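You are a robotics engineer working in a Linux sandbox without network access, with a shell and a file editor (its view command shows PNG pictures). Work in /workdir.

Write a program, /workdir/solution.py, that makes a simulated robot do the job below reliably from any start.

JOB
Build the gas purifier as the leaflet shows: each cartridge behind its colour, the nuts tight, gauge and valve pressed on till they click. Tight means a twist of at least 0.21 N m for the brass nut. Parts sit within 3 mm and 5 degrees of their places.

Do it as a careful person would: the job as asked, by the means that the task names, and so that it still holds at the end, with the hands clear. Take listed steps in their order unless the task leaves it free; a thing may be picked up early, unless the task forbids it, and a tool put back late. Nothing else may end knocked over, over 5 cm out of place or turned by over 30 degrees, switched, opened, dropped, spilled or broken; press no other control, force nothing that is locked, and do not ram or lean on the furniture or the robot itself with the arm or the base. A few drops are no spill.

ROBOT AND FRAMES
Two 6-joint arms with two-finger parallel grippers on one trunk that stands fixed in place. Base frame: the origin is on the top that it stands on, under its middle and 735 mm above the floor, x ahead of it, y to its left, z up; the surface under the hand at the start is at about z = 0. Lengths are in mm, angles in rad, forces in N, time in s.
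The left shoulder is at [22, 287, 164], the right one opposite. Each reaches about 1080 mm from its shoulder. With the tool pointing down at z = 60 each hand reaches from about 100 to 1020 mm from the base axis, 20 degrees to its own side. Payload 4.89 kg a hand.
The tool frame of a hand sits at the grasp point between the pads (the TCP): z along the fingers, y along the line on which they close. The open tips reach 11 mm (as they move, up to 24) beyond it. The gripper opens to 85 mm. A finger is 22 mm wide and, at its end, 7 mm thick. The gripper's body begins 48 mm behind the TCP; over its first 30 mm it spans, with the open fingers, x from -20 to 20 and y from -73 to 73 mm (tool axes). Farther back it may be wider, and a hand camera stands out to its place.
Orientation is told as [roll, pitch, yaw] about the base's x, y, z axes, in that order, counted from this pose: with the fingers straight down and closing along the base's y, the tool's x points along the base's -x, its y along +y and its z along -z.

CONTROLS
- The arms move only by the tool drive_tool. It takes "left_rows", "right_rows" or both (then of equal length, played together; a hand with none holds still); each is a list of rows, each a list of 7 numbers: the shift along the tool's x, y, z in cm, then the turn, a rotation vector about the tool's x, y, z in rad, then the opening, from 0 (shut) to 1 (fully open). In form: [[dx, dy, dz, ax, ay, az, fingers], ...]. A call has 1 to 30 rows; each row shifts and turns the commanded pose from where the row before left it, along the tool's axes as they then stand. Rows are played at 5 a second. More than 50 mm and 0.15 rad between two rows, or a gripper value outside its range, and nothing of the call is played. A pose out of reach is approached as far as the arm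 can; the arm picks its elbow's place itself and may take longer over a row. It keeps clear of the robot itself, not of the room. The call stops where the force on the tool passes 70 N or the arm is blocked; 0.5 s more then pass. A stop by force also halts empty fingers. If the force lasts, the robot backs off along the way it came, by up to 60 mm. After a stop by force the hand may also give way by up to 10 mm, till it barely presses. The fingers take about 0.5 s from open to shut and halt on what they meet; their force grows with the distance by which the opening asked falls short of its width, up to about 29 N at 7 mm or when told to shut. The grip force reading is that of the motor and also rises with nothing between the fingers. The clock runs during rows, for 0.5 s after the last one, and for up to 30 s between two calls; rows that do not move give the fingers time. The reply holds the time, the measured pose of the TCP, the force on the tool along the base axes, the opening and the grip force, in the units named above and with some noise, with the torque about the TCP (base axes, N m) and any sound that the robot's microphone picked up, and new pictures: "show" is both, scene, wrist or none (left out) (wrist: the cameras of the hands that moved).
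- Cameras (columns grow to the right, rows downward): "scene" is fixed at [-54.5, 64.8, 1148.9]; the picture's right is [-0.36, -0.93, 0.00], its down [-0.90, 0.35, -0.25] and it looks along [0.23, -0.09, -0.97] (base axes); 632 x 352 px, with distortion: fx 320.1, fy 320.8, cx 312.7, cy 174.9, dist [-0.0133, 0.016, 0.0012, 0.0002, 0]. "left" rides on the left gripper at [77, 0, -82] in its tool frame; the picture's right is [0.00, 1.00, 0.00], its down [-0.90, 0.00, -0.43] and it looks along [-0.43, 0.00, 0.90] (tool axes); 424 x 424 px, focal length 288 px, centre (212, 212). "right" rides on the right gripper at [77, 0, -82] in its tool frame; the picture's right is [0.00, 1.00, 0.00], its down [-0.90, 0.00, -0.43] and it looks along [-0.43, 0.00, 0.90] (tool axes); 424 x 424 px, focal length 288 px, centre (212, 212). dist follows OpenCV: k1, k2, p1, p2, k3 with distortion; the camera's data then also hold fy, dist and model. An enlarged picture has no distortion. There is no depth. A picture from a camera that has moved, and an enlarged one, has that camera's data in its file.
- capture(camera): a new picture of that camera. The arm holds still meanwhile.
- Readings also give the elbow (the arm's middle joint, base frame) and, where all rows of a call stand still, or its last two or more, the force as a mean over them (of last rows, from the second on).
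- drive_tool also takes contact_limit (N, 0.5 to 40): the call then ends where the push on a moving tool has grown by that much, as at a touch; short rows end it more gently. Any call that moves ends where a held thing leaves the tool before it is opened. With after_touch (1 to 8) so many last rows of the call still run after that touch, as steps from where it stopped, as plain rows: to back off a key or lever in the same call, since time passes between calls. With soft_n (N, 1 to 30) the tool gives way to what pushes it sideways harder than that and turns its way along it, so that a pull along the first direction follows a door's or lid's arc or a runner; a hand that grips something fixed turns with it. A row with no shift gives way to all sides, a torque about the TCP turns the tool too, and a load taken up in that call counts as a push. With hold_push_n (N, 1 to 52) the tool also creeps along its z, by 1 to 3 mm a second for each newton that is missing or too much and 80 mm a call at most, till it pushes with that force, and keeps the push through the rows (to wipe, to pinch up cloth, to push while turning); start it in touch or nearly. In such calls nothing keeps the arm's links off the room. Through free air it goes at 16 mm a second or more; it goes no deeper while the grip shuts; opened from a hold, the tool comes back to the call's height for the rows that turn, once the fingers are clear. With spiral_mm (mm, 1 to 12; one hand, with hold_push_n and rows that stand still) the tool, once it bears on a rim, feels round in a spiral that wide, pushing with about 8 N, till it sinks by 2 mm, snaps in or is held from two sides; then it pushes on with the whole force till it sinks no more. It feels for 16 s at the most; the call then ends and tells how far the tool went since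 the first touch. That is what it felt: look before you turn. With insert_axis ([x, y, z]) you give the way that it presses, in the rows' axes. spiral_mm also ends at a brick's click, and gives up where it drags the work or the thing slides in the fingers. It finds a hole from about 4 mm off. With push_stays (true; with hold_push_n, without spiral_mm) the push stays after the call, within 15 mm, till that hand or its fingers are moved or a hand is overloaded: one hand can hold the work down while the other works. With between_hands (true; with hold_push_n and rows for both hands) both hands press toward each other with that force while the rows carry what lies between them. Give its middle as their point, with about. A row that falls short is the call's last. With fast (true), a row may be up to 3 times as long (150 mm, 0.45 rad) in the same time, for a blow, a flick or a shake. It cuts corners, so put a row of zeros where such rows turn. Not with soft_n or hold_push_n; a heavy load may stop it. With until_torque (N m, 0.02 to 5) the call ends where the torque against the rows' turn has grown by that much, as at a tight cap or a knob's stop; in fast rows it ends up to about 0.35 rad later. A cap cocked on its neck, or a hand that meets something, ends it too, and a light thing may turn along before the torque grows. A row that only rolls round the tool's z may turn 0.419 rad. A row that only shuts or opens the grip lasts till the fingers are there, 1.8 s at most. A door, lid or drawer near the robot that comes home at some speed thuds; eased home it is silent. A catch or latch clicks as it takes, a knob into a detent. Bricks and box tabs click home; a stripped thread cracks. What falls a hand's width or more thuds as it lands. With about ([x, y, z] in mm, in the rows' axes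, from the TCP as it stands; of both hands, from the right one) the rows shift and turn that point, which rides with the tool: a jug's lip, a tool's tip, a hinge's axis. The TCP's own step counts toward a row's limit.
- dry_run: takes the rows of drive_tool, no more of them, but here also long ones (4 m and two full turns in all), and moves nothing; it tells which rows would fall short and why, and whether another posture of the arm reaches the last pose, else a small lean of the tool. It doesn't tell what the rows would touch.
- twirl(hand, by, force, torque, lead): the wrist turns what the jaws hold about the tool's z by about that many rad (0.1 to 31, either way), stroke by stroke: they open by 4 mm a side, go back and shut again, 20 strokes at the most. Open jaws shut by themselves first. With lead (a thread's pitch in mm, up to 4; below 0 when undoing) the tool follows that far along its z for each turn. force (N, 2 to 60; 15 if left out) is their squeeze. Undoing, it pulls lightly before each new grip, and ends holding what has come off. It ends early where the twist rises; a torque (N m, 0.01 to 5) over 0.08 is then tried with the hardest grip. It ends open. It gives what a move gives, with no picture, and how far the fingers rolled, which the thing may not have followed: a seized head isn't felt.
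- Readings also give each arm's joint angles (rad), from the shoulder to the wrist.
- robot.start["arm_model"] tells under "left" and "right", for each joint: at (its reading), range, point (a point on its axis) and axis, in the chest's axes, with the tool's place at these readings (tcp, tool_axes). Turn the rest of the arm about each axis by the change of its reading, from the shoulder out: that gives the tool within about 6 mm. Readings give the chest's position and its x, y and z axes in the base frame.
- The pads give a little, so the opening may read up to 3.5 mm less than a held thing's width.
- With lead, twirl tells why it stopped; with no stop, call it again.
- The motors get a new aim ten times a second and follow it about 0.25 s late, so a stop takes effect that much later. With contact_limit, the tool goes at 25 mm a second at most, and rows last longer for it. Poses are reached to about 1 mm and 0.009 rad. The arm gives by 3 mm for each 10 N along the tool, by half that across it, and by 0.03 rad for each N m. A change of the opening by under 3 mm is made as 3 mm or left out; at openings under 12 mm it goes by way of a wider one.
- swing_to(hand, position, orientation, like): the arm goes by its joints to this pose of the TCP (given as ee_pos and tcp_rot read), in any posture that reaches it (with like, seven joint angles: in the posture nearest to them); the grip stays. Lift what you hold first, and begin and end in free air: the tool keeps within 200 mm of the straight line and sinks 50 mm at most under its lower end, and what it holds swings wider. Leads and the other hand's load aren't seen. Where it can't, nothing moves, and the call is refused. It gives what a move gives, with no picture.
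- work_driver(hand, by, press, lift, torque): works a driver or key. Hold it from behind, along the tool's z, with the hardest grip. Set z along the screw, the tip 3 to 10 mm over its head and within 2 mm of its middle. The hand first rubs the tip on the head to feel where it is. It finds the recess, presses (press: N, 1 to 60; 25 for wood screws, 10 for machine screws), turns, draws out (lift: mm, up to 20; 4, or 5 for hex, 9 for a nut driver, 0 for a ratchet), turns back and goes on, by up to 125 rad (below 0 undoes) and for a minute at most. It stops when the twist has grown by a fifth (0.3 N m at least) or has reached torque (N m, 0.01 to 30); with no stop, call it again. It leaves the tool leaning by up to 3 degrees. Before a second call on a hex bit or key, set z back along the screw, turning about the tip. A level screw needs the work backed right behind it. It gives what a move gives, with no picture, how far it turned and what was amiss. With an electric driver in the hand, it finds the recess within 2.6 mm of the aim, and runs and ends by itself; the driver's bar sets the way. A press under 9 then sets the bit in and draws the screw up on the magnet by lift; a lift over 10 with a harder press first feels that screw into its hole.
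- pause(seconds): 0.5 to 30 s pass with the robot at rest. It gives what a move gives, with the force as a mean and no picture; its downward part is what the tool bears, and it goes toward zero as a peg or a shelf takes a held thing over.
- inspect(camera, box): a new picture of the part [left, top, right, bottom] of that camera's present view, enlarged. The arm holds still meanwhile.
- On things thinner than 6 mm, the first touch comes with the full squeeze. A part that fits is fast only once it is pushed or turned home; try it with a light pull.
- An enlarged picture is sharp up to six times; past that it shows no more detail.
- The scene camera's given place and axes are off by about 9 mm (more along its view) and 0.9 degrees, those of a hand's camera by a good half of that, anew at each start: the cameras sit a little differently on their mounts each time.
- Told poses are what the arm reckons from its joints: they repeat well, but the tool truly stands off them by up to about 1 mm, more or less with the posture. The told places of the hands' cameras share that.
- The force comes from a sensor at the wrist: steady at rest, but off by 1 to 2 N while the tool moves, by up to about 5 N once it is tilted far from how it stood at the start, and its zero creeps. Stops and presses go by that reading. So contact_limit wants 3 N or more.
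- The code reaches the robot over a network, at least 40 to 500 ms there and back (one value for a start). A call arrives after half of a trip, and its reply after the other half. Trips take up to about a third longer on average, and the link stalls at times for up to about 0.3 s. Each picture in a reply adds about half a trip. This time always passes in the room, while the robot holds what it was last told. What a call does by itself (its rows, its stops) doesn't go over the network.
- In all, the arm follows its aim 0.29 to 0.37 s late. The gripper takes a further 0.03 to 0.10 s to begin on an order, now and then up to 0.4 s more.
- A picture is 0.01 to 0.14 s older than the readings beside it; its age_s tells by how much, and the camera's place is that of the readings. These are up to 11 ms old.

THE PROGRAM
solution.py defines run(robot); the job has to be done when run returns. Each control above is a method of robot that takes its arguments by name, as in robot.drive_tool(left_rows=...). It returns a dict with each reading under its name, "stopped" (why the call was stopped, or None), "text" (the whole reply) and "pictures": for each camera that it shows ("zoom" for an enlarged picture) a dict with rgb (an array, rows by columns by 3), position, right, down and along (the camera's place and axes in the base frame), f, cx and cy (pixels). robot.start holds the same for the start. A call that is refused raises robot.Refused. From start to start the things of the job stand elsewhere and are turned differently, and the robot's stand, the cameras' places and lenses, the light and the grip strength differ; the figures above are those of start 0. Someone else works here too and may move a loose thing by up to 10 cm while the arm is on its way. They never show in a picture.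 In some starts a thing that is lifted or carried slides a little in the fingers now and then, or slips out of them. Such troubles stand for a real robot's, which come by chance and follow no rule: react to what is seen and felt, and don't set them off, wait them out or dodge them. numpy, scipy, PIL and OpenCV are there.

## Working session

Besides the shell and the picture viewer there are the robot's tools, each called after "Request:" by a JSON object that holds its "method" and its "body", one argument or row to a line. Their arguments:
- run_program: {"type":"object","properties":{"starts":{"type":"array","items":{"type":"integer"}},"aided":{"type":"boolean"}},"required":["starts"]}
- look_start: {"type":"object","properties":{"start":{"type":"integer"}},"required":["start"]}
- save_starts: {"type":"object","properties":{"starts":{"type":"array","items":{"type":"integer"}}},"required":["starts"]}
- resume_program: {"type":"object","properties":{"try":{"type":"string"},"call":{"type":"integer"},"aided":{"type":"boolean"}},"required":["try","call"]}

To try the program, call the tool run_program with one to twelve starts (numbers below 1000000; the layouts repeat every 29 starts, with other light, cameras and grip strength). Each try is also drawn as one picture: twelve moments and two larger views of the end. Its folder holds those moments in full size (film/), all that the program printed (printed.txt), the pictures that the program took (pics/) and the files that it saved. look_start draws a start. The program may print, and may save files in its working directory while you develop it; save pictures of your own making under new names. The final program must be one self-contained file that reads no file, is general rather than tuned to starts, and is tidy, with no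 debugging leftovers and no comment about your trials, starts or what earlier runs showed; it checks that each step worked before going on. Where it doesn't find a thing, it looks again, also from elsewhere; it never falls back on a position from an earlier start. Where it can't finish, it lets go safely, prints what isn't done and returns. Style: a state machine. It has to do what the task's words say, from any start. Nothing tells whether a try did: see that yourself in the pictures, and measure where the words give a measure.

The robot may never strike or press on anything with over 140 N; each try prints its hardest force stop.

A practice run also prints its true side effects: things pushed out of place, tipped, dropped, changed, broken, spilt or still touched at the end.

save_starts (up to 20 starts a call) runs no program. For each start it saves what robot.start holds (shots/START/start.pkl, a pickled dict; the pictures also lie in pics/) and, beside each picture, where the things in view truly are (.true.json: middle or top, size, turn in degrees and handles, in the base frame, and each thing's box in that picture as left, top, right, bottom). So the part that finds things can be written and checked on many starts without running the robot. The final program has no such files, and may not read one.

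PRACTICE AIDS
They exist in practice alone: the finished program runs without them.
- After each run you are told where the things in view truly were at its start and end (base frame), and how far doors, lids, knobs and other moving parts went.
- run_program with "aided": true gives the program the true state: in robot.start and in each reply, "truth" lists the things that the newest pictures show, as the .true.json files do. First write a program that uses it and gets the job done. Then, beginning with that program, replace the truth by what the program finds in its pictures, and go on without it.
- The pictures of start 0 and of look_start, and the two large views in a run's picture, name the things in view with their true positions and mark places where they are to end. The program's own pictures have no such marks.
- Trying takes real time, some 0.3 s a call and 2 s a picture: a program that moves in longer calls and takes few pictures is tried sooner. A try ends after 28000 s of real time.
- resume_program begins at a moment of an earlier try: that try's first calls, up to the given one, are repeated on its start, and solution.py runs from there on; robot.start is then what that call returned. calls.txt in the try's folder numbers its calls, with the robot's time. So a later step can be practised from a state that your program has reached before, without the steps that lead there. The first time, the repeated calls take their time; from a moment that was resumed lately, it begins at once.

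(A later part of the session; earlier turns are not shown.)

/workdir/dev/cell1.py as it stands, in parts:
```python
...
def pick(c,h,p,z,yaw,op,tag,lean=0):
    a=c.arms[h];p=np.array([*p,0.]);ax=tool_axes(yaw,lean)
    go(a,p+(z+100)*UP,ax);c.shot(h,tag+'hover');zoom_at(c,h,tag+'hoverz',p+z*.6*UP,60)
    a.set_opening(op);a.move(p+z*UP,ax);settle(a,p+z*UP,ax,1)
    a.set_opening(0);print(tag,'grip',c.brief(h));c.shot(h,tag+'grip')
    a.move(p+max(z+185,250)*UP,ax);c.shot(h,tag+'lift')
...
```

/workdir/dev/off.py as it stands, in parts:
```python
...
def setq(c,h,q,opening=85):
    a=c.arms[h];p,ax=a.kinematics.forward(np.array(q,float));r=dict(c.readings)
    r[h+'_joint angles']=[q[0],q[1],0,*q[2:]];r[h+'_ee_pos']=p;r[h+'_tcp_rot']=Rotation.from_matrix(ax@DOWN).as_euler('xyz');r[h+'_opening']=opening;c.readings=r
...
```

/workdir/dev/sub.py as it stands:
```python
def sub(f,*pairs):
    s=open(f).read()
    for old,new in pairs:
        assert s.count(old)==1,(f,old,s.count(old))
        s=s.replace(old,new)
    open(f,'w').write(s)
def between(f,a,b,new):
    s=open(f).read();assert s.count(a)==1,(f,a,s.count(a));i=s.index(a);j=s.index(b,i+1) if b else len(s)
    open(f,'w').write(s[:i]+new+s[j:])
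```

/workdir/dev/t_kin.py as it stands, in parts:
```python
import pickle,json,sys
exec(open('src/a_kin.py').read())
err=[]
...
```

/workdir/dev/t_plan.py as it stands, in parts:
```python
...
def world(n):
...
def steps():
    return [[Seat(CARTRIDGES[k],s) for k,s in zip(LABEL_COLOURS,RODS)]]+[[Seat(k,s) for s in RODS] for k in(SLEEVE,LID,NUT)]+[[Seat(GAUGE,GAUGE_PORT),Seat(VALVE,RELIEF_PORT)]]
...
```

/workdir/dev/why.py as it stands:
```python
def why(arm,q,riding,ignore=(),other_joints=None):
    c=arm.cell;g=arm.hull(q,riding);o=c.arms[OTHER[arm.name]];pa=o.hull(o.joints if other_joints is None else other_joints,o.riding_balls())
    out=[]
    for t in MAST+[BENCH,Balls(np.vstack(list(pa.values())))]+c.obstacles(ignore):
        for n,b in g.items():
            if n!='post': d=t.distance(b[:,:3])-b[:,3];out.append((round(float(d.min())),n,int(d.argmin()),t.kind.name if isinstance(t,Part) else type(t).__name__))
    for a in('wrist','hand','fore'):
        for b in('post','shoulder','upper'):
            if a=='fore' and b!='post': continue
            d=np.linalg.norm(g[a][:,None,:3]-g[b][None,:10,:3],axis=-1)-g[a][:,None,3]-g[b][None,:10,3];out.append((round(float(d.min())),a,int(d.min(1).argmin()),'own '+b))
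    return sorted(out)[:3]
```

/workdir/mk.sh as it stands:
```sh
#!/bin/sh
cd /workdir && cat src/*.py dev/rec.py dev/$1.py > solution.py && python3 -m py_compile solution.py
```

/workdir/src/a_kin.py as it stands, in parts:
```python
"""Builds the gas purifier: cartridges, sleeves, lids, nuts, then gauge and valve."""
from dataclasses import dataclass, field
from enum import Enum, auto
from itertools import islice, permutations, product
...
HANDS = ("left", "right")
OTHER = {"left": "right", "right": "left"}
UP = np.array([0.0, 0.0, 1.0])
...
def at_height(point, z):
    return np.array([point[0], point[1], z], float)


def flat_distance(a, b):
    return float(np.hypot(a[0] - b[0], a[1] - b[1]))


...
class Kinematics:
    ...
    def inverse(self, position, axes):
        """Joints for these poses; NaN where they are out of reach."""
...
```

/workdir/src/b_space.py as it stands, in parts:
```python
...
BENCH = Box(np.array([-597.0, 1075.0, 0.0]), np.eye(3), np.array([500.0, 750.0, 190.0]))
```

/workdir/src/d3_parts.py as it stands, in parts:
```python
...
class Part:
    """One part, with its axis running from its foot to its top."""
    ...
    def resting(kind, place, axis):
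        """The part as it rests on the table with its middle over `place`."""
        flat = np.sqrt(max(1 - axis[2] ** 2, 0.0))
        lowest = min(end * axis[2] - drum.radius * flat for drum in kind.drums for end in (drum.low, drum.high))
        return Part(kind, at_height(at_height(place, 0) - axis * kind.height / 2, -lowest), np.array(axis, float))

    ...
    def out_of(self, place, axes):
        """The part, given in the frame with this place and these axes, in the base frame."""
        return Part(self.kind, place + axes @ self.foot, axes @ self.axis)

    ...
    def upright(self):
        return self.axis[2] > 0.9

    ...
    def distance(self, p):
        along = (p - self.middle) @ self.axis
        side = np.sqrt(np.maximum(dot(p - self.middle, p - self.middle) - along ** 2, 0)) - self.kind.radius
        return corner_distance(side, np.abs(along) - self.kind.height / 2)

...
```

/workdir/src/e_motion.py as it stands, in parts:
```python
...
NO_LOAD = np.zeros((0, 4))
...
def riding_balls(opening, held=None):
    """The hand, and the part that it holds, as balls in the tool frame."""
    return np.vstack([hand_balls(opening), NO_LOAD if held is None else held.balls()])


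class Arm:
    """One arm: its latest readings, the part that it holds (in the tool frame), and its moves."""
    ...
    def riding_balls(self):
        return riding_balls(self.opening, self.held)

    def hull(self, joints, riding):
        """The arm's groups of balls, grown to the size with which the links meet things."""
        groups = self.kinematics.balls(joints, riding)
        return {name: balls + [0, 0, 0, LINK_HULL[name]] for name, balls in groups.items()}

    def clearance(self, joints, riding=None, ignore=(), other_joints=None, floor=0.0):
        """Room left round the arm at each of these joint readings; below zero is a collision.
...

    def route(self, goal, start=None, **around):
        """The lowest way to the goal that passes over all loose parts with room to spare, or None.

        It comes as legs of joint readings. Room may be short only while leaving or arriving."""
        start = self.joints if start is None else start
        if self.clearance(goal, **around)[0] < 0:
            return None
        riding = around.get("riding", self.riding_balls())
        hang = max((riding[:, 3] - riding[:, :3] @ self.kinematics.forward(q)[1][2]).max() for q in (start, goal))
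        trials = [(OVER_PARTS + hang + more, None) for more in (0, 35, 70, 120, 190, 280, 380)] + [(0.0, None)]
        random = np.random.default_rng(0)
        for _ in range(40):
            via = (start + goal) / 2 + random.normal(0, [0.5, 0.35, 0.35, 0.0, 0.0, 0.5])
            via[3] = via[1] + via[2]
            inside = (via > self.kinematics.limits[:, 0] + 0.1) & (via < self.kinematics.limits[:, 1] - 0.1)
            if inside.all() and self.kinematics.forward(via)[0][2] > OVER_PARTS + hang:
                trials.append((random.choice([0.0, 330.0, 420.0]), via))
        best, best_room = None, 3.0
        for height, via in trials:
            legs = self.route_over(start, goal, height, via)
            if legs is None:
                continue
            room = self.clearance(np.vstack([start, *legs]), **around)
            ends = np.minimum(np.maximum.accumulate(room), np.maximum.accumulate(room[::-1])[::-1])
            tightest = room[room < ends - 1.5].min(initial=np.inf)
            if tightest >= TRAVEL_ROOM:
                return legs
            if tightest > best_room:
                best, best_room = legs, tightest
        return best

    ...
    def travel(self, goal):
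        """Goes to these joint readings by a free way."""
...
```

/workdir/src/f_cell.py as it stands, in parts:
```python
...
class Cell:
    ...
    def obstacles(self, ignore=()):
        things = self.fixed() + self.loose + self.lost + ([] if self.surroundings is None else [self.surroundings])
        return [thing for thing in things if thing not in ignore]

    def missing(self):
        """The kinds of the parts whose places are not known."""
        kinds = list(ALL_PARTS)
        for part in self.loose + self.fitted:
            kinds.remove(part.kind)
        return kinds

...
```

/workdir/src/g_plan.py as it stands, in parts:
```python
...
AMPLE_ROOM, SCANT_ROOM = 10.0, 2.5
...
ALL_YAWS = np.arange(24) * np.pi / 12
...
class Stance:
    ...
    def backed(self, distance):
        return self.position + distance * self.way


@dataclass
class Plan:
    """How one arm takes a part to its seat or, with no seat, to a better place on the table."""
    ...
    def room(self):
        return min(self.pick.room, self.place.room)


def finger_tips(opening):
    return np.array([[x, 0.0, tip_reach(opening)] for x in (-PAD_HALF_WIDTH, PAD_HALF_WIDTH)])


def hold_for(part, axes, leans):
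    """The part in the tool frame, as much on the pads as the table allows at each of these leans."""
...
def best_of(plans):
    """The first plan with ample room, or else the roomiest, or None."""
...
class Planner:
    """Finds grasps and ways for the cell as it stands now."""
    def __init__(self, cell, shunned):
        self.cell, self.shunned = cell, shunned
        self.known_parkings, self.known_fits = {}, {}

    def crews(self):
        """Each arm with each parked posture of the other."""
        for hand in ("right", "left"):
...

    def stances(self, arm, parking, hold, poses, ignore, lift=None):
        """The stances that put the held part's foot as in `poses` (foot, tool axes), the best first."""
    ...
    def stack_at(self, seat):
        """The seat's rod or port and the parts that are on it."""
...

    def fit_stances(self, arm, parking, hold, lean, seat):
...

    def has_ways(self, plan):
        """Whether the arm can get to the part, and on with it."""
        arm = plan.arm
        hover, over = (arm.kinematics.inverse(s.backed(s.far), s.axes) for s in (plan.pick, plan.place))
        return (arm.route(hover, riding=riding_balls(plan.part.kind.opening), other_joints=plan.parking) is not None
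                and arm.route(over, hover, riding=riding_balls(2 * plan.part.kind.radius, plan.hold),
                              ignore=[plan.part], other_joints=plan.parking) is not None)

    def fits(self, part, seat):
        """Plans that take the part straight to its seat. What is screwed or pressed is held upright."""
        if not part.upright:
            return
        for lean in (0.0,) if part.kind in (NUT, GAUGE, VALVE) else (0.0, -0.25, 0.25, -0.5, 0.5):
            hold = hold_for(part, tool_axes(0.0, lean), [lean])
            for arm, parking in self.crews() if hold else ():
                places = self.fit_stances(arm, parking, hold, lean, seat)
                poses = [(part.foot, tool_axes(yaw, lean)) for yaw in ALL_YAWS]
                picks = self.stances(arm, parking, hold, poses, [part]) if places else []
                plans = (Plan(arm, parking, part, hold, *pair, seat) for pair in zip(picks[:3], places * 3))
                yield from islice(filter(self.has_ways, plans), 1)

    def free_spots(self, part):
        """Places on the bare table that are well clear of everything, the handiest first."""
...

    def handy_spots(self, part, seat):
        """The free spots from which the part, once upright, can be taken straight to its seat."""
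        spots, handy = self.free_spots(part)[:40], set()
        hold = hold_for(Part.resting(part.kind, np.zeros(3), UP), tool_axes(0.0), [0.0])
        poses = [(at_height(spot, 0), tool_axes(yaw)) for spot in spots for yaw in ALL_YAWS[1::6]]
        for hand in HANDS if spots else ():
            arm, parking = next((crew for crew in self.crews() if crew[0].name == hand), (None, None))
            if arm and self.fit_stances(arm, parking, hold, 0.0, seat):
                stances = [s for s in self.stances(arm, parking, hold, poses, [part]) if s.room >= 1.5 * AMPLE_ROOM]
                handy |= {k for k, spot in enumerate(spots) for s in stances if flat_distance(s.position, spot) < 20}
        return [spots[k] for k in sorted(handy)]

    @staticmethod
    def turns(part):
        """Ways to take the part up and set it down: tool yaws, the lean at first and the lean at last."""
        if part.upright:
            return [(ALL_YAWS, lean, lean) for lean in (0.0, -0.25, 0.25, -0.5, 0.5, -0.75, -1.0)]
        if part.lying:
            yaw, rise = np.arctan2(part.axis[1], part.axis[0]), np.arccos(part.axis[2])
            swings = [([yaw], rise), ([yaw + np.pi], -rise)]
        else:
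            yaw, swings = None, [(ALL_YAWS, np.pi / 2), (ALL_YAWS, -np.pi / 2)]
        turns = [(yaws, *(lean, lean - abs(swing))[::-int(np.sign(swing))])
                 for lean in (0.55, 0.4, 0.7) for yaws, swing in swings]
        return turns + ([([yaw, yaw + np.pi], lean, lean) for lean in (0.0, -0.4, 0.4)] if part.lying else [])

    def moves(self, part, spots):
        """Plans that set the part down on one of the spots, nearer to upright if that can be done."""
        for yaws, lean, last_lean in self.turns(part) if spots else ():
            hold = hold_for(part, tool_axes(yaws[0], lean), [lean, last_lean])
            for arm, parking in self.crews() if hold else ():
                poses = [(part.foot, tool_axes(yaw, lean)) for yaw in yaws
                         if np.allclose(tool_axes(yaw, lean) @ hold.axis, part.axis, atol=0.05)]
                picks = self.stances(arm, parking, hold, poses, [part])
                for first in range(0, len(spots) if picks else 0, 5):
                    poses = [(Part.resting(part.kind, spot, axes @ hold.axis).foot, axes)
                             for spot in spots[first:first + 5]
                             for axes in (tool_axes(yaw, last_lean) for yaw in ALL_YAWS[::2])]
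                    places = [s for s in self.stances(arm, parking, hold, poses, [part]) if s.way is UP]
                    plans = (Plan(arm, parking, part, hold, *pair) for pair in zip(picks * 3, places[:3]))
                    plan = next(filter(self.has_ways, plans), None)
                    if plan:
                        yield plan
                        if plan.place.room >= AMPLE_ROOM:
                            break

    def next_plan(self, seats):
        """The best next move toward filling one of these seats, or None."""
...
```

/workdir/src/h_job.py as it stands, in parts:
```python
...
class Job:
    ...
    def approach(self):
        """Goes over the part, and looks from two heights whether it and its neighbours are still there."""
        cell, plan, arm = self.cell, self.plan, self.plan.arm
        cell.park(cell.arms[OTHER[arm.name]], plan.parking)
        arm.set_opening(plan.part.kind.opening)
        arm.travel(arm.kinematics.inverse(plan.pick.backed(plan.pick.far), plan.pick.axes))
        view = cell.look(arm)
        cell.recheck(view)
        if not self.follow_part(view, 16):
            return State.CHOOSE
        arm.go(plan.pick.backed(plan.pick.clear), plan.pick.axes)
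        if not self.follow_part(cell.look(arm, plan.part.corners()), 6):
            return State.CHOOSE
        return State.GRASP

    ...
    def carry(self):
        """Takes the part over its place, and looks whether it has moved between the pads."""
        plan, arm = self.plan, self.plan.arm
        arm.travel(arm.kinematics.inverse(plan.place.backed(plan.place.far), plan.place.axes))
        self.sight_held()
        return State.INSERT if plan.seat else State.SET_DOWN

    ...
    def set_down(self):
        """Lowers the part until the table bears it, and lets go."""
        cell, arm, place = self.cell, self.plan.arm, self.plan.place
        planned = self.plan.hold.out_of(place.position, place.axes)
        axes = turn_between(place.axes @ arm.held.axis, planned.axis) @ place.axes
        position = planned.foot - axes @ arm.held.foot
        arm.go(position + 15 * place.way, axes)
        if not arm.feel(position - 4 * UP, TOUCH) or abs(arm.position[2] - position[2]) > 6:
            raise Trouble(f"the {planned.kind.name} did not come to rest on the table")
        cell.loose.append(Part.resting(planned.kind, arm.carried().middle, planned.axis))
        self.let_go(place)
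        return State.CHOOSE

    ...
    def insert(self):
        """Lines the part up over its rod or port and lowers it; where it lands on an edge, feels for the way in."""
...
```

```bash
cd /workdir && cat /tmp/b2.txt | cut -c1-330; cat > dev/t_p3.py <<'E'
src=open('dev/t_plan.py').read().split("if __name__")[0];exec(src);exec(open('dev/why.py').read())
n=int(sys.argv[1]);c=world(n)
st=steps()[0]
pl=Planner(c,[]).next_plan(st)
c.loose.remove(pl.part);c.fitted.append(pl.hold.out_of(pl.place.position,pl.place.axes));pl.seat.done=True
setq(c,OTHER[pl.arm.name],pl.parking);setq(c,pl.arm.name,pl.arm.kinematics.inverse(pl.place.backed(pl.place.far),pl.place.axes))
r0=Arm.route
def route(s,goal,start=None,**k):
    t=time.time();r=r0(s,goal,start,**k);st=s.joints if start is None else start
    print(s.name,st.round(2),goal.round(2),r is not None,round(time.time()-t,1),s.clearance(np.array([st,goal]),**k).round(), why(s,st,k.get('riding',s.riding_balls()),k.get('ignore',()),k.get('other_joints'))[:1] if r is None else '');
    route.n+=1
    if route.n>22: sys.exit()
    return r
route.n=0;Arm.route=route
Planner(c,[]).next_plan([s for s in st if not s.done])
E
python dev/t_p3.py 21
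```

```text
22 36s lid(70,-195)R -0.25 r47/27; bras(243,-310)R -0.25>-0.25(100,-120) r27/29; reli(435,-395)R 0.00>0.00(440,-420) r52/52; reli(440,-420)R 0.00>0.00(440,-420) r52/52; reli(440,-420)R 0.00>0.00(440,-420) r52/52; reli(440,-420)R 0.00>0.00(440,-420) r52/52; reli(440,-420)R 0.00>0.00(440,-420) r52/52; reli(440,-420)R 0.00>0.00(440
24 251s dryi(179,80)R 0.00>0.00(100,120) r20/29 20s; dryi(100,120)R 0.00>0.00(100,-120) r29/52 18s; dryi(100,-120)R 0.00>0.00(60,-160) r52/32 16s; dryi(60,-160)R 0.00>0.00(100,-120) r32/52 18s; dryi(100,-120)R 0.00>0.00(60,-160) r52/32 18s; dryi(60,-160)R 0.00>0.00(100,-120) r32/52 17s; dryi(100,-120)R 0.00>0.00(60,-160) r52/32 
25 10s lid(46,-252)R -0.50 r32/35; bras(225,-423)R -0.50>-0.50(360,-460) r41/41; bras(226,-321)R -0.25>-0.25(320,-420) r29/35; bras(173,-236)R -0.25>-0.25(40,-140) r37/31
26 52s slee(413,398)R -0.25 r66/44; slee(418,221)R 0.00 r82/33 8s; slee(181,71)R -0.50 r9/33 32s; lid(154,-186)R -0.25 r43/27; bras(155,-337)R 0.50>0.50(460,-500) r25/41; bras(228,-281)R -0.25>-0.25(400,-480) r32/44; reli(333,-371)R -0.92>0.55(380,-280) r23/52
27 10s slee(211,402)R -0.25 r20/33; lid(226,-260)R -0.25 r17/28; bras(183,-359)R -0.50>-0.50(280,-280) r15/25; bras(113,-219)R -0.25>-0.25(280,-280) r44/25; reli(413,-389)R 0.40>-1.07(420,-380) r22/41
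28 8s lid(191,-377)R -0.50 r33/35; bras(236,-485)R -0.25>-0.25(400,-320) r30/41; bras(234,-317)R -0.25>-0.25(120,-140) r31/44
left [0.55 0.   0.5  0.5  1.57 0.  ] [0.   0.   0.5  0.5  1.57 0.  ] True 0.0 [  6. 112.] 
left [0.55 0.   0.5  0.5  1.57 0.  ] [-0.55  0.    0.5   0.5   1.57  0.  ] False 0.0 [  6. -61.] [(1, 'shoulder', 4, 'Box')]
left [0.55 0.   0.5  0.5  1.57 0.  ] [0.3  0.   0.5  0.5  1.57 0.  ] True 0.0 [ 6. 88.] 
left [0.55 0.   0.5  0.5  1.57 0.  ] [-0.3   0.    0.5   0.5   1.57  0.  ] False 0.0 [  6. -32.] [(1, 'shoulder', 4, 'Box')]
right [0.84 0.07 1.73 1.8  1.57 0.05] [0.84 0.   0.5  0.5  1.57 0.  ] True 0.0 [ 99. 112.] 
right [0.84 0.07 1.73 1.8  1.57 0.05] [0.55 0.   0.5  0.5  1.57 0.  ] True 0.0 [ 99. 142.] 
right [0.84 0.07 1.73 1.8  1.57 0.05] [0.   0.   0.5  0.5  1.57 0.  ] True 0.0 [ 99. 200.] 
right [0.84 0.07 1.73 1.8  1.57 0.05] [-0.55  0.    0.5   0.5   1.57  0.  ] True 0.0 [ 99. 206.] 
right [0.84 0.07 1.73 1.8  1.57 0.05] [0.3  0.   0.5  0.5  1.57 0.  ] True 0.0 [ 99. 173.] 
right [0.84 0.07 1.73 1.8  1.57 0.05] [-0.3   0.    0.5   0.5   1.57  0.  ] True 0.0 [ 99. 206.] 
left [0.55 0.   0.5  0.5  1.57 0.  ] [-1.12 -0.52  2.39  1.87  1.57 -0.07] False 1.6 [ 6. 72.] [(1, 'shoulder', 4, 'Box')]
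left [0.55 0.   0.5  0.5  1.57 0.  ] [-1.12 -0.52  2.39  1.87  1.57  0.19] False 1.6 [ 6. 72.] [(1, 'shoulder', 4, 'Box')]
left [0.55 0.   0.5  0.5  1.57 0.  ] [-1.12 -0.52  2.39  1.87  1.57 -0.33] False 1.6 [ 6. 72.] [(1, 'shoulder', 4, 'Box')]
left [0.55 0.   0.5  0.5  1.57 0.  ] [-1.12 -0.52  2.39  1.87  1.57 -0.07] False 1.6 [ 6. 72.] [(1, 'shoulder', 4, 'Box')]
left [0.55 0.   0.5  0.5  1.57 0.  ] [-1.12 -0.52  2.39  1.87  1.57  0.19] False 1.7 [ 6. 72.] [(1, 'shoulder', 4, 'Box')]
left [0.55 0.   0.5  0.5  1.57 0.  ] [-1.12 -0.52  2.39  1.87  1.57 -0.33] False 1.7 [ 6. 72.] [(1, 'shoulder', 4, 'Box')]
left [0.55 0.   0.5  0.5  1.57 0.  ] [-1.12 -0.52  2.39  1.87  1.57 -0.07] False 1.7 [ 6. 72.] [(1, 'shoulder', 4, 'Box')]
left [0.55 0.   0.5  0.5  1.57 0.  ] [-1.12 -0.52  2.39  1.87  1.57  0.19] False 1.8 [ 6. 72.] [(1, 'shoulder', 4, 'Box')]
left [0.55 0.   0.5  0.5  1.57 0.  ] [-1.12 -0.52  2.39  1.87  1.57 -0.33] False 1.9 [ 6. 72.] [(1, 'shoulder', 4, 'Box')]
left [0.55 0.   0.5  0.5  1.57 0.  ] [-1.12 -0.52  2.39  1.87  1.57 -0.07] False 1.6 [ 6. 72.] [(1, 'shoulder', 4, 'Box')]
left [0.55 0.   0.5  0.5  1.57 0.  ] [-1.12 -0.52  2.39  1.87  1.57  0.19] False 1.8 [ 6. 72.] [(1, 'shoulder', 4, 'Box')]
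left [0.55 0.   0.5  0.5  1.57 0.  ] [-1.12 -0.52  2.39  1.87  1.57 -0.33] False 1.6 [ 6. 72.] [(1, 'shoulder', 4, 'Box')]
left [0.55 0.   0.5  0.5  1.57 0.  ] [-1.12 -0.52  2.39  1.87  1.57 -0.07] False 1.7 [ 6. 72.] [(1, 'shoulder', 4, 'Box')]
```

```bash
cd /workdir && cat > /tmp/e.py <<'E'
import sys;sys.path.insert(0,'dev')
from sub import *
sub('src/e_motion.py',('''        if self.clearance(goal, **around)[0] < 0:
            return None
''','''        if self.clearance(goal, **around)[0] < 0 or not self.can_turn(start[0], goal[0], around.get("ignore", ())):
            return None
'''),('''    def route(self, goal''','''    def can_turn(self, start, goal, ignore):
        """Whether the shoulder, which nothing can lift, passes over everything as the first joint turns."""
        joints = np.linspace([start, 0, 0, 0, 0, 0], [goal, 0, 0, 0, 0, 0], 20)
        balls = self.hull(joints, NO_LOAD)["shoulder"]
        room = np.min([(thing.distance(balls[..., :3]) - balls[..., 3]).min(1)
                       for thing in [BENCH] + self.cell.obstacles(ignore)], 0)
        return room.min() > min(room[0] - 0.3, 0.0)

    def route(self, goal'''),
('''            room = self.clearance(np.vstack([start, *legs]), **around)
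''','''            if self.clearance(np.vstack(legs)[3:-3:4], **around).min(initial=0.0) < -15:
                continue
            room = self.clearance(np.vstack([start, *legs]), **around)
'''))
sub('src/a_kin.py',("from dataclasses import dataclass, field\n","from contextlib import contextmanager\nfrom dataclasses import dataclass\n"))
sub('src/f_cell.py',('''    def missing(self):''','''    @contextmanager
    def supposing(self, part, moved=None):
        """For a moment, takes it that the part were moved there, or gone."""
        loose = self.loose
        self.loose = [other for other in loose if other is not part] + ([moved] if moved else [])
        try:
            yield
        finally:
            self.loose = loose

    def missing(self):'''))
between('src/g_plan.py','    def moves(self',None,'''    def moves(self, part, spots, helps):
        """Plans that set the part down on one of the spots so that it `helps`, nearer to upright if they can."""
        for yaws, lean, last_lean in self.turns(part) if spots else ():
            hold = hold_for(part, tool_axes(yaws[0], lean), [lean, last_lean])
            for arm, parking in self.crews() if hold else ():
                poses = [(part.foot, tool_axes(yaw, lean)) for yaw in yaws
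                         if np.allclose(tool_axes(yaw, lean) @ hold.axis, part.axis, atol=0.05)]
                picks = [pick for pick in self.stances(arm, parking, hold, poses, [part])[:3]
                         if self.gets_to(arm, parking, pick, part.kind)]
                plans = (Plan(arm, parking, part, hold, picks[0], place)
                         for place in self.rests(arm, parking, part, hold, last_lean, spots)) if picks else ()
                yield from islice((plan for plan in islice(plans, 24) if helps(plan) and self.gets_on(plan)), 1)

    def rests(self, arm, parking, part, hold, lean, spots):
        """Stances that set the held part down on the spots: a few for each, ample room first."""
        scant = []
        for spot in spots:
            poses = [(Part.resting(part.kind, spot, axes @ hold.axis).foot, axes)
                     for axes in (tool_axes(yaw, lean) for yaw in ALL_YAWS[::2])]
            places = [place for place in self.stances(arm, parking, hold, poses, [part]) if place.way is UP]
            for place in places[:6 if hold.out_of(*poses[0]).lying else 1]:
                if place.room >= AMPLE_ROOM:
                    yield place
                else:
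                    scant.append(place)
        yield from scant

    def afterwards(self, move, question):
        """The answer of a planner for the cell as the move would leave it."""
        key = (move.part, *np.round([*move.outcome.foot, *10 * move.outcome.axis]))
        if key not in self.known_outcomes:
            moved = move.outcome
            with self.cell.supposing(move.part, moved):
                self.known_outcomes[key] = question(Planner(self.cell, self.shunned), moved)
        return self.known_outcomes[key]

    def relays(self, part, seat):
        """Moves after which the part is easy to fit, or at least one turn nearer to upright."""
        def progress(planner, moved):
            if moved.upright:
                return planner.fit_room(moved, seat) >= min(AMPLE_ROOM, seat_room - 1)
            return not part.lying or any(planner.moves(moved, spots[:6], lambda move: move.outcome.upright))

        spots, seat_room = self.handy_spots(part, seat)
        return self.moves(part, spots, lambda move: self.afterwards(move, progress))

    def clearings(self, pairs):
        """Moves that take away another part that bars the way to one of these parts or seats."""
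        def unbarred(planner, _=None):
            return any(planner.fit_room(part, seat) > 0 or (not part.upright and any(planner.relays(part, seat)))
                       for part, seat in pairs if part in self.cell.loose)

        places = [part.middle for part, _ in pairs] + [self.stack_at(seat)[0].place for _, seat in pairs]
        places += [arm.kinematics.foot for arm in self.cell.arms.values()]
        gaps = {other: min(flat_distance(other.middle, place) for place in places) for other in self.cell.loose}
        for other in sorted(gaps, key=gaps.get):
            with self.cell.supposing(other):
                bars = gaps[other] < 260 and unbarred(Planner(self.cell, self.shunned))
            if bars:
                self.known_outcomes = {}
                yield from self.moves(other, self.free_spots(other), lambda move: self.afterwards(move, unbarred))

    def fit_room(self, part, seat):
        plan = best_of(self.fits(part, seat))
        return plan.room if plan else 0.0

    def next_plan(self, seats):
        """The best next move toward filling one of these seats, or None."""
        pairs = [(part, seat) for seat in seats for part in self.cell.loose if part.kind is seat.kind]
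        first_pairs = list({part: seat for part, seat in reversed(pairs)}.items())
        plan = best_of(plan for pair in first_pairs for plan in self.fits(*pair))
        if plan is None or plan.pick.room < AMPLE_ROOM:
            move = best_of(move for pair in first_pairs for move in self.relays(*pair))
            if move and (plan is None or move.room > plan.room + 4):
                return move
        return plan or best_of(self.clearings(first_pairs))
''')
sub('src/g_plan.py',('''        return min(self.pick.room, self.place.room)
''','''        return min(self.pick.room, self.place.room)

    @property
    def outcome(self):
        return self.hold.out_of(self.place.position, self.place.axes)
'''),("self.known_parkings, self.known_fits = {}, {}","self.known_parkings, self.known_fits, self.known_outcomes = {}, {}, {}"),
('''                plans = (Plan(arm, parking, part, hold, *pair, seat) for pair in zip(picks[:3], places * 3))
                yield from islice(filter(self.has_ways, plans), 1)
''','''                plans = (Plan(arm, parking, part, hold, pick, place, seat) for pick, place in zip(picks[:3], places * 3)
                         if self.gets_to(arm, parking, pick, part.kind))
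                yield from islice(filter(self.gets_on, plans), 1)
'''))
between('src/g_plan.py','    def has_ways(','    def fits(','''    @staticmethod
    def gets_to(arm, parking, pick, kind):
        """Whether the arm has a free way to the part."""
        return arm.route(pick.far_joints(arm), riding=riding_balls(kind.opening), other_joints=parking) is not None

    @staticmethod
    def gets_on(plan):
        """Whether the arm has a free way on with the part."""
        arm, riding = plan.arm, riding_balls(2 * plan.part.kind.radius, plan.hold)
        return arm.route(plan.place.far_joints(arm), plan.pick.far_joints(arm), riding=riding, ignore=[plan.part],
                         other_joints=plan.parking) is not None

''')
sub('src/g_plan.py',('''        return self.position + distance * self.way
''','''        return self.position + distance * self.way

    def far_joints(self, arm):
        return arm.kinematics.inverse(self.backed(self.far), self.axes)
'''))
between('src/g_plan.py','    def handy_spots(','    @staticmethod\n    def turns','''    def handy_spots(self, part, seat):
        """The free spots at which an arm that reaches the seat can take the part upright, and its room at the seat."""
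        spots, handy, seat_room = self.free_spots(part)[:40], set(), 0.0
        hold = hold_for(Part.resting(part.kind, np.zeros(3), UP), tool_axes(0.0), [0.0])
        poses = [(at_height(spot, 0), tool_axes(yaw)) for spot in spots for yaw in ALL_YAWS[1::6]]
        for hand in HANDS if spots else ():
            for arm, parking in self.crews():
                places = self.fit_stances(arm, parking, hold, 0.0, seat) if arm.name == hand else []
                if places and self.gets_to(arm, parking, places[0], part.kind):
                    picks = [s for s in self.stances(arm, parking, hold, poses, [part]) if s.room >= 1.5 * AMPLE_ROOM]
                    handy |= {k for k, spot in enumerate(spots) for s in picks if flat_distance(s.position, spot) < 20}
                    seat_room = max(seat_room, places[0].room)
                    break
        return [spots[k] for k in sorted(handy)], seat_room

''')
sub('src/h_job.py',("arm.travel(arm.kinematics.inverse(plan.pick.backed(plan.pick.far), plan.pick.axes))","arm.travel(plan.pick.far_joints(arm))"),
("arm.travel(arm.kinematics.inverse(plan.place.backed(plan.place.far), plan.place.axes))","arm.travel(plan.place.far_joints(arm))"),
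("planned = self.plan.hold.out_of(place.position, place.axes)","planned = self.plan.outcome"))
E
python /tmp/e.py && (timeout 500 python dev/t_plan.py 22 7 15 > /tmp/b2.txt 2>&1 &) ; timeout 500 python dev/t_plan.py 21 24 23; cat /tmp/b2.txt
```

```text
21 52s dryi(304,373)R 0.00 r36/42 12s; oxyg(296,597)R -0.75>-0.75(340,560) r16/15 22s; oxyg(340,560)R -0.50 r16/21; slee(374,449)R -0.25 r68/33; lid(147,-256)R -0.25 r22/28
24 298s dryi(179,80)L -0.50 r14/4 19s; NONE[('slee', [312.0, 190.0]), ('slee', [357.0, 1.0]), ('slee', [245.0, -2.0])]; bras(165,-522)R -0.50>-0.50(320,-280) r31/41; bras(215,-424)R -0.50>-0.50(320,-280) r36/41; bras(291,-395)R -0.25>-0.25(340,-340) r44/44
23 97s lid(578,412)R -0.50 r15/44 8s; NONE[('lid', [582.0, 581.0]), ('lid', [908.0, 406.0])]; bras(751,197)R -0.25>-0.25(680,120) r44/44 12s; NONE[('bras', [847.0, 314.0])]; gaug(625,355)R -0.25>-0.25(700,140) r33/56 6s; NONE[('reli', [695.0, 450.0])]
22 33s lid(70,-195)R -0.25 r47/27; bras(243,-310)R -0.25>-0.25(100,-120) r27/29; reli(435,-395)R 0.00>0.00(440,-420) r52/52 18s; reli(440,-420)R 0.40>-1.07(340,-360) r12/25
7 189s oxyg(225,259)R 0.00 r29/26 9s; dryi(357,244)R 0.00 r30/34 10s; NONE[('carb', [255.0, 84.0])]; slee(185,-126)R 0.25 r5/33 30s; lid(304,-352)R -0.25 r25/28; lid(314,-439)R -0.25 r47/28; bras(149,-313)R -0.50>-0.50(360,-420) r26/41; bras(238,-344)R -0.25>-0.25(360,-420) r44/44; bras(171,-262)R -0.25>-0.25(140,-160) r44/44; reli(472,-359)R 0.55>-0.92(440,-400) r38/27
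15 115s slee(394,-80)R 0.00 r24/27 10s; NONE[('slee', [78.0, 51.0])]; lid(241,-524)R -0.25 r32/28; bras(197,-368)R -0.50>-0.50(360,-420) r25/34; bras(136,-324)R 0.50>0.50(100,-120) r27/22 7s
```

```bash
cd /workdir && ./mk.sh full && python -m pyflakes solution.py 2>/dev/null | head
```

```text
(no output)
```

Request:
{"method": "run_program", "body": {
  "starts": [8,27],
  "aided": true
}}

```text
start 8: the program ran to its end; ended at 1567 s after 588 calls; force stops 0; side effects: none; picture: runs/023_start8/film.png
truly, at the start (base frame, mm): drying cartridge middle [268.0, 171.0, 42.0], turned 11.0 degrees; column sleeve middle [343.0, 70.0, 50.0], turned 79.0 degrees; column lid middle [525.0, -289.0, 11.0], turned -87.0 degrees; oxygen cartridge middle [228.0, 268.0, 42.0], turned -104.0 degrees; column sleeve middle [113.0, 93.0, 50.0], turned 37.0 degrees; column lid middle [135.0, -72.0, 11.0], turned -47.0 degrees; carbon cartridge middle [172.0, 4.0, 42.0], turned 89.0 degrees; column sleeve middle [269.0, 350.0, 50.0], turned -52.0 degrees; brass nut middle [252.0, -345.0, 9.0], turned -54.0 degrees; brass nut middle [380.0, -327.0, 9.0], turned 76.0 degrees; pressure gauge middle [420.0, -267.0, 18.0], turned 48.0 degrees; relief valve middle [373.0, -429.0, 20.0], turned -100.0 degrees; purifier leaflet middle [573.0, 10.0, 133.0], turned -86.0 degrees; pellet case middle [620.0, -520.0, 9.0], turned -8.0 degrees; brown sample box lid flap middle [704.0, -570.0, 2.0], turned to 0.0 degrees (shut 90.0, open 0.0); brown sample box right lid wing middle [792.0, -475.0, 2.0], turned to 0.0 degrees (shut 90.0, open 0.0)
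truly, at the end (base frame, mm): drying cartridge middle [305.0, -40.0, 80.0], turned -12.0 degrees; column sleeve middle [304.0, -199.0, 80.0], turned 79.0 degrees; column lid middle [304.0, -120.0, 133.0], turned -58.0 degrees; oxygen cartridge middle [304.0, -121.0, 80.0], turned -119.0 degrees; column sleeve middle [304.0, -41.0, 80.0], turned 7.0 degrees; column lid middle [303.0, -40.0, 133.0], turned -94.0 degrees; carbon cartridge middle [304.0, -200.0, 80.0], turned 14.0 degrees; column sleeve middle [304.0, -120.0, 80.0], turned -67.0 degrees; column lid middle [304.0, -200.0, 133.0], turned -35.0 degrees; brass nut middle [304.0, -120.0, 152.0], turned 140.0 degrees; brass nut middle [304.0, -200.0, 152.0], turned -47.0 degrees; brass nut middle [304.0, -40.0, 152.0], turned 55.0 degrees; pressure gauge middle [240.0, -80.0, 53.0], turned 30.0 degrees; relief valve middle [240.0, -160.0, 55.0], turned -67.0 degrees
truly, parts that move: brown sample box lid flap turns from 90 (shut) to 0 (open) degrees: 0 at the start, 0 to 0 on the way, 0 at the end; brown sample box right lid wing turns from 90 (shut) to 0 (open) degrees: 0 at the start, 0 to 0 on the way, 0 at the end
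insert: the drying cartridge does not go down on its place
grasp: the brass nut slipped out of the fingers
The purifier is built.

start 27: the program ran to its end; ended at 1338 s after 497 calls; force stops 0; side effects: none; picture: runs/023_start27/film.png
truly, at the start (base frame, mm): drying cartridge middle [230.0, 233.0, 42.0], turned -109.0 degrees; column sleeve middle [211.0, 402.0, 50.0], turned -21.0 degrees; column lid middle [401.0, -122.0, 11.0], turned -18.0 degrees; column sleeve middle [415.0, -5.0, 50.0], turned 168.0 degrees; column lid middle [226.0, -260.0, 11.0], turned -161.0 degrees; carbon cartridge middle [124.0, 69.0, 42.0], turned -56.0 degrees; column sleeve middle [364.0, 100.0, 50.0], turned -153.0 degrees; column lid middle [311.0, -489.0, 11.0], turned -108.0 degrees; brass nut middle [294.0, -275.0, 9.0], turned -75.0 degrees; brass nut middle [183.0, -359.0, 9.0], turned 55.0 degrees; pressure gauge middle [432.0, -311.0, 18.0], turned -74.0 degrees; relief valve middle [413.0, -389.0, 14.0], turned 176.0 degrees; purifier leaflet middle [583.0, 9.0, 133.0], turned -91.0 degrees; model leaflet middle [930.0, 391.0, 133.0], turned 180.0 degrees; pellet case middle [620.0, -470.0, 9.0], turned -8.0 degrees
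truly, at the end (base frame, mm): drying cartridge middle [303.0, 9.0, 80.0], turned -139.0 degrees; column sleeve middle [304.0, -69.0, 80.0], turned 99.0 degrees; column lid middle [303.0, 10.0, 133.0], turned -138.0 degrees; oxygen cartridge middle [303.0, -70.0, 80.0], turned -138.0 degrees; column sleeve middle [303.0, -150.0, 80.0], turned -177.0 degrees; column lid middle [304.0, -150.0, 133.0], turned -132.0 degrees; carbon cartridge middle [304.0, -149.0, 80.0], turned -100.0 degrees; column sleeve middle [304.0, 10.0, 80.0], turned -153.0 degrees; column lid middle [304.0, -69.0, 133.0], turned -2.0 degrees; brass nut middle [304.0, -70.0, 152.0], turned -43.0 degrees; brass nut middle [304.0, 10.0, 152.0], turned -122.0 degrees; brass nut middle [304.0, -150.0, 152.0], turned -33.0 degrees; pressure gauge middle [240.0, -30.0, 53.0], turned -74.0 degrees; relief valve middle [240.0, -110.0, 55.0], turned -80.0 degrees
The purifier is built.
```

```bash
cd /workdir; ls runs/023_start8; cut -c1-230 runs/023_start8/log.txt | head -95
```

```text
calls.txt
film
film.png
log.txt
pics
printed.txt
rec.pkl
solution.py
0 t0 s0 survey>CHOOSE cpu38 views 18 man [304.44, -119.81, -0.0] boards [([480.0, 4.0], 0.08)] nut[381.4, -328.0, 0.0] nut[253.4, -345.4, 0.0] lid[172.5, -549.8, 0.0] lid[524.5, -289.8, 0.0] nut[122.6, -290.6, 0.0] lid[137.5, -73.
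39 t70 s18 choose>SEARCH cpu0 
39 t70 s18 search>CHOOSE cpu1 target [480.0, -56.0, 25.0] last gauge[420.0, -265.5, 0.0] missing ['sleeve']
42 t98 s19 choose>SEARCH cpu0 
42 t98 s19 search>CHOOSE cpu1 target [64.0, -24.0, 25.0] last sleeve[113.2, 91.7, 0.0] missing []
46 t106 s21 choose>CALIBRATE cpu0 
46 t106 s21 calibrate>CHOOSE cpu12 views [16, 18] [[303.755, -120.442, 0.0, -1.241], [304.062, -120.261, 0.001, -0.47]] ['blue', 'orange', 'black']
83 t205 s37 choose>APPROACH cpu0 #3 carbon[172.0, 4.0, 0.0] right park 0.41 pick z[0.0, 0.0, -1.0] r27/26 -> (0.0, -80.0)
       s37 measure_resting d[0.2, 0.7, 0.0] ax[0.0, 0.0, 0.0] sh0.86 err [0.0, 0.0, 0.0] tilt 0 | err [0.2, 0.7, 0.0] tilt 0
       s38 measure_resting d[-0.5, -0.3, 0.0] ax[0.0, 0.0, 0.0] sh0.80 err [0.2, 0.7, 0.0] tilt 0 | err [-0.3, 0.4, 0.0] tilt 0
83 t205 s37 approach>GRASP cpu0 carbon[171.7, 4.4, 0.0]
       s39 measure_held d[0.3, 0.3, -0.5] ax[-0.003, -0.004, -0.0] sh0.83 err [-0.5, 0.5, 0.2] tilt 0 | err [-0.3, 0.7, -0.3] tilt 0
88 t216 s39 grasp>CARRY cpu0 carbon[0.3, -0.0, 76.1][-0.002, -0.0, -1.0] open 30.0
       s40 measure_held d[0.5, -0.3, -0.5] ax[-0.007, 0.003, 0.0] sh0.80 err [0.0, 0.0, 0.3] tilt 1 | err [0.3, -0.1, -0.2] tilt 1
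96 t229 s40 carry>INSERT cpu0 carbon[0.3, -0.0, 76.1][-0.002, -0.0, -1.0] open 30.0
98 t233 s41 insert>RELEASE cpu0 carbon[304.5, -200.1, 38.4] F[0.3, 0.0, 1.0]
       s41 measure_seated d[0.3, 0.2, -0.0] ax[0.0, 0.0, 0.0] sh0.69 err [0.1, -0.3, -0.5] tilt 0 | err [0.4, -0.1, -0.5] tilt 0
101 t244 s41 release>CHOOSE cpu0 
104 t247 s42 choose>APPROACH cpu0 #4 oxygen[228.0, 268.0, 0.0] right park 0.41 pick z[0.0, 0.0, -1.0] r45/26 -> (0.0, 0.0)
       s42 measure_resting d[0.7, 0.8, 0.0] ax[0.0, 0.0, 0.0] sh0.68 err [0.0, 0.0, 0.0] tilt 0 | err [0.7, 0.8, 0.0] tilt 0
       s43 measure_resting d[0.2, -0.4, 0.0] ax[0.0, 0.0, 0.0] sh0.66 err [0.7, 0.8, 0.0] tilt 0 | err [1.0, 0.5, 0.0] tilt 0
104 t247 s42 approach>GRASP cpu0 oxygen[229.0, 268.5, 0.0]
       s44 measure_held d[0.7, -0.2, -0.4] ax[-0.011, 0.003, -0.0] sh0.83 err [0.1, 0.4, 0.1] tilt 0 | err [0.3, 0.2, -0.3] tilt 0
109 t255 s44 grasp>CARRY cpu0 oxygen[0.6, -0.0, 77.0][-0.007, 0.0, -1.0] open 29.6
       s45 measure_held d[0.9, -0.2, -0.5] ax[-0.012, 0.002, 0.0] sh0.77 err [0.0, 0.8, 0.1] tilt 1 | err [0.4, 0.7, -0.4] tilt 1
117 t268 s45 carry>INSERT cpu0 oxygen[0.6, -0.0, 77.0][-0.007, 0.0, -1.0] open 29.6
119 t272 s46 insert>RELEASE cpu0 oxygen[304.3, -120.2, 38.1] F[-0.7, 0.4, 0.7]
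       s46 measure_seated d[0.3, -0.5, 0.7] ax[0.0, 0.0, 0.0] sh0.46 err [0.1, 0.7, -0.5] tilt 0 | err [0.4, 0.3, 0.2] tilt 0
125 t286 s46 release>CHOOSE cpu0 
128 t290 s47 choose>APPROACH cpu0 #5 drying[268.0, 170.5, 0.0] right park 0.41 pick z[0.0, 0.0, -1.0] r50/34 -> (0.0, 80.0)
       s47 measure_resting d[0.8, 0.3, 0.0] ax[0.0, 0.0, 0.0] sh0.87 err [0.0, -0.5, 0.0] tilt 0 | err [0.8, -0.2, 0.0] tilt 0
       s48 measure_resting d[-0.5, 0.5, 0.0] ax[0.0, 0.0, 0.0] sh0.67 err [0.8, -0.2, 0.0] tilt 0 | err [0.3, 0.2, 0.0] tilt 0
128 t290 s47 approach>GRASP cpu0 drying[268.3, 171.2, 0.0]
       s49 measure_held d[0.5, 0.5, -0.6] ax[0.0, 0.004, 0.0] sh0.83 err [0.0, -0.4, -0.0] tilt 0 | err [0.6, 0.3, -0.6] tilt 0
133 t296 s49 grasp>CARRY cpu0 drying[0.5, 0.0, 76.5][-0.0, -0.0, -1.0] open 29.6
       s50 measure_held d[0.2, 0.2, -1.5] ax[0.003, 0.003, -0.0] sh0.79 err [-0.0, 0.5, 0.5] tilt 1 | err [0.3, 0.8, -1.0] tilt 1
139 t306 s50 carry>INSERT cpu0 drying[0.5, 0.0, 76.5][-0.0, -0.0, -1.0] open 29.3
     145 drive_tool 324.5 stopped in row 10 (right hand): it sank and bears again, or is held from two sides; the commanded pose is now the measured one ['the right tool went since the first touch: [-1.5, -0.8, 0.0]']
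     148 drive_tool 337.4 stopped in row 10 (right hand): it sank and bears again, or is held from two sides; the commanded pose is now the measured one ['the right tool went since the first touch: [-0.3, 0.4, -0.2]']
141 t309 insert TROUBLE the drying cartridge does not go down on its place
150 t340 s51 recover>CARRY cpu0 
       s51 measure_held d[-0.2, -0.8, -2.0] ax[0.014, 0.026, -0.0] sh0.64 err [0.4, 0.8, 2.6] tilt 1 | err [0.7, 1.1, 0.6] tilt 1
151 t342 s51 carry>SET_DOWN cpu0 drying[0.5, 0.0, 76.5][-0.0, -0.0, -1.0] open 29.6
153 t345 s52 set_down>CHOOSE cpu0 
157 t353 s52 choose>APPROACH cpu0 #6 drying[268.2, 171.0, -0.0] right park 0.41 pick z[0.0, 0.0, -1.0] r50/34 -> (0.0, 80.0)
       s52 measure_resting d[-0.0, -1.1, 0.0] ax[0.0, 0.0, 0.0] sh0.84 err [0.2, 1.0, 0.0] tilt 0 | err [0.2, -0.1, 0.0] tilt 0
       s53 measure_resting d[-0.2, 0.4, 0.0] ax[0.0, 0.0, 0.0] sh0.75 err [0.2, -0.1, 0.0] tilt 0 | err [0.0, 0.3, 0.0] tilt 0
157 t353 s52 approach>GRASP cpu0 drying[268.0, 170.3, 0.0]
       s54 measure_held d[0.6, 0.0, -0.3] ax[-0.008, -0.003, -0.0] sh0.82 err [-0.1, 0.4, -0.0] tilt 0 | err [0.2, 0.3, -0.3] tilt 0
162 t358 s54 grasp>CARRY cpu0 drying[0.1, -0.0, 77.1][-0.007, -0.0, -1.0] open 29.6
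       s55 measure_held d[0.5, 0.0, -0.4] ax[-0.008, -0.002, 0.0] sh0.81 err [0.7, -0.3, -0.0] tilt 1 | err [0.9, -0.3, -0.4] tilt 1
173 t374 s55 carry>INSERT cpu0 drying[0.1, -0.0, 77.1][-0.007, -0.0, -1.0] open 29.6
175 t376 s56 insert>RELEASE cpu0 drying[304.6, -39.1, 37.9] F[0.4, -0.4, 1.0]
       s56 measure_seated d[0.3, 0.0, 1.1] ax[0.0, 0.0, 0.0] sh0.45 err [-1.0, -0.3, -0.5] tilt 0 | err [-0.7, -0.2, 0.7] tilt 0
180 t390 s56 release>CHOOSE cpu0 
183 t394 s57 choose>APPROACH cpu0 #7 sleeve[113.2, 91.7, 0.0] right park 0.41 pick z[0.0, 0.0, -1.0] r40/31 -> (0.0, 80.0)
       s57 measure_resting d[-0.1, 0.6, 0.0] ax[0.0, 0.0, 0.0] sh0.63 err [0.2, -1.3, 0.0] tilt 0 | err [0.0, -0.7, 0.0] tilt 0
       s58 measure_resting d[-0.2, 0.3, 0.0] ax[0.0, 0.0, 0.0] sh0.58 err [0.0, -0.7, 0.0] tilt 0 | err [-0.2, -0.4, 0.0] tilt 0
183 t394 s57 approach>GRASP cpu0 sleeve[112.8, 92.6, 0.0]
       s59 measure_held d[0.1, -1.2, 0.2] ax[-0.001, 0.012, -0.0] sh0.55 err [-0.2, 0.6, 0.1] tilt 0 | err [-0.2, 0.0, 0.3] tilt 0
188 t400 s59 grasp>CARRY cpu0 sleeve[-0.8, -0.0, 89.6][0.005, 0.0, -1.0] open 46.4
       s60 measure_held d[-0.2, -0.8, 0.1] ax[0.003, 0.009, 0.0] sh0.48 err [-0.2, 0.4, 0.1] tilt 1 | err [-0.2, 0.1, 0.2] tilt 1
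197 t415 s60 carry>INSERT cpu0 sleeve[-0.8, -0.0, 89.6][0.005, 0.0, -1.0] open 46.4
199 t418 s61 insert>RELEASE cpu0 sleeve[304.2, -40.2, 30.0] F[0.3, -0.3, 0.4]
       s61 measure_seated d[0.2, -0.4, -0.1] ax[0.0, 0.0, 0.0] sh0.67 err [0.0, 0.7, -0.5] tilt 0 | err [0.2, 0.3, -0.6] tilt 0
204 t432 s61 release>CHOOSE cpu0 
207 t435 s62 choose>APPROACH cpu0 #8 sleeve[269.0, 351.7, 0.0] right park 0.41 pick z[0.0, 0.0, -1.0] r33/33 -> (0.0, 0.0)
       s62 measure_resting d[-0.2, -1.7, 0.0] ax[0.0, 0.0, 0.0] sh0.58 err [0.0, 1.7, 0.0] tilt 0 | err [-0.2, -0.1, 0.0] tilt 0
       s63 measure_resting d[-0.1, 0.3, 0.0] ax[0.0, 0.0, 0.0] sh0.50 err [-0.2, -0.1, 0.0] tilt 0 | err [-0.3, 0.2, 0.0] tilt 0
207 t435 s62 approach>GRASP cpu0 sleeve[268.7, 350.2, 0.0]
       s64 measure_held d[-0.3, -0.3, 0.0] ax[0.003, 0.003, -0.0] sh0.55 err [-0.4, 0.2, 0.0] tilt 0 | err [-0.5, -0.0, 0.0] tilt 0
212 t442 s64 grasp>CARRY cpu0 sleeve[0.6, 0.0, 90.1][-0.002, -0.0, -1.0] open 46.4
       s65 measure_held d[0.2, 0.3, -0.3] ax[0.0, -0.002, 0.0] sh0.55 err [-0.0, -0.2, 0.1] tilt 0 | err [0.2, -0.0, -0.2] tilt 0
219 t454 s65 carry>INSERT cpu0 sleeve[0.6, 0.0, 90.1][-0.002, -0.0, -1.0] open 46.4
221 t458 s66 insert>RELEASE cpu0 sleeve[304.2, -119.3, 30.3] F[0.3, -0.4, 0.8]
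       s66 measure_seated d[0.1, 0.6, 0.7] ax[0.0, 0.0, 0.0] sh0.66 err [0.1, -1.3, -0.5] tilt 0 | err [0.1, -0.7, 0.3] tilt 0
224 t470 s66 release>CHOOSE cpu0 
227 t473 s67 choose>APPROACH cpu0 #9 sleeve[344.0, 70.2, 0.0] right park 0.41 pick z[0.0, 0.0, -1.0] r19/33 -> (0.0, -80.0)
       s67 measure_resting d[-1.4, -0.7, 0.0] ax[0.0, 0.0, 0.0] sh0.68 err [1.0, 0.2, 0.0] tilt 0 | err [-0.4, -0.5, 0.0] tilt 0
       s68 measure_resting d[0.3, 0.2, 0.0] ax[0.0, 0.0, 0.0] sh0.64 err [-0.4, -0.5, 0.0] tilt 0 | err [-0.0, -0.3, 0.0] tilt 0
227 t473 s67 approach>GRASP cpu0 sleeve[343.0, 69.7, 0.0]
       s69 measure_held d[-0.5, -0.3, -0.0] ax[0.005, 0.002, -0.0] sh0.58 err [-0.1, -0.3, 0.3] tilt 0 | err [-0.4, -0.5, 0.3] tilt 0
232 t479 s69 grasp>CARRY cpu0 sleeve[-0.4, 0.0, 89.7][0.005, -0.0, -1.0] open 46.7
       s70 measure_held d[0.0, -0.1, -0.2] ax[0.001, 0.002, 0.0] sh0.52 err [-0.2, -0.6, -0.2] tilt 0 | err [-0.1, -0.7, -0.4] tilt 0
238 t490 s70 carry>INSERT cpu0 sleeve[-0.4, 0.0, 89.7][0.005, -0.0, -1.0] open 46.7
240 t493 s71 insert>RELEASE cpu0 sleeve[303.9, -199.5, 30.2] F[0.4, 0.1, 0.3]
       s71 measure_seated d[-0.1, 0.6, -0.0] ax[0.0, 0.0, 0.0] sh0.65 err [0.1, -1.3, -0.5] tilt 0 | err [0.0, -0.7, -0.5] tilt 0
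246 t508 s71 release>CHOOSE cpu0 
249 t512 s72 choose>APPROACH cpu0 #10 lid[137.5, -73.5, 0.0] right park 0.41 pick z[0.0, 0.0, -1.0] r28/26 -> (0.0, 80.0)
       s72 measure_resting d[-2.2, 1.1, 0.0] ax[0.0, 0.0, 0.0] sh1.00 err [2.5, -1.5, -0.5] tilt 0 | err [0.3, -0.4, -0.5] tilt 0
       s73 measure_resting d[-0.2, 0.3, 0.0] ax[0.0, 0.0, 0.0] sh0.80 err [0.3, -0.4, -0.5] tilt 0 | err [0.2, -0.2, -0.5] tilt 0
249 t512 s72 approach>GRASP cpu0 lid[135.2, -72.2, 0.0]
       s74 measure_held d[0.1, 0.1, -0.4] ax[-0.001, -0.008, -0.0] sh0.63 err [-0.0, 0.1, -0.3] tilt 0 | err [0.0, 0.1, -0.7] tilt 0
254 t518 s74 grasp>CARRY cpu0 lid[-0.1, 0.0, 26.4][-0.007, -0.0, -1.0] open 50.0
       s75 measure_held d[0.1, -0.1, -0.2] ax[-0.003, -0.001, 0.0] sh0.75 err [0.4, 0.2, 0.6] tilt 1 | err [0.5, 0.2, 0.4] tilt 1
```

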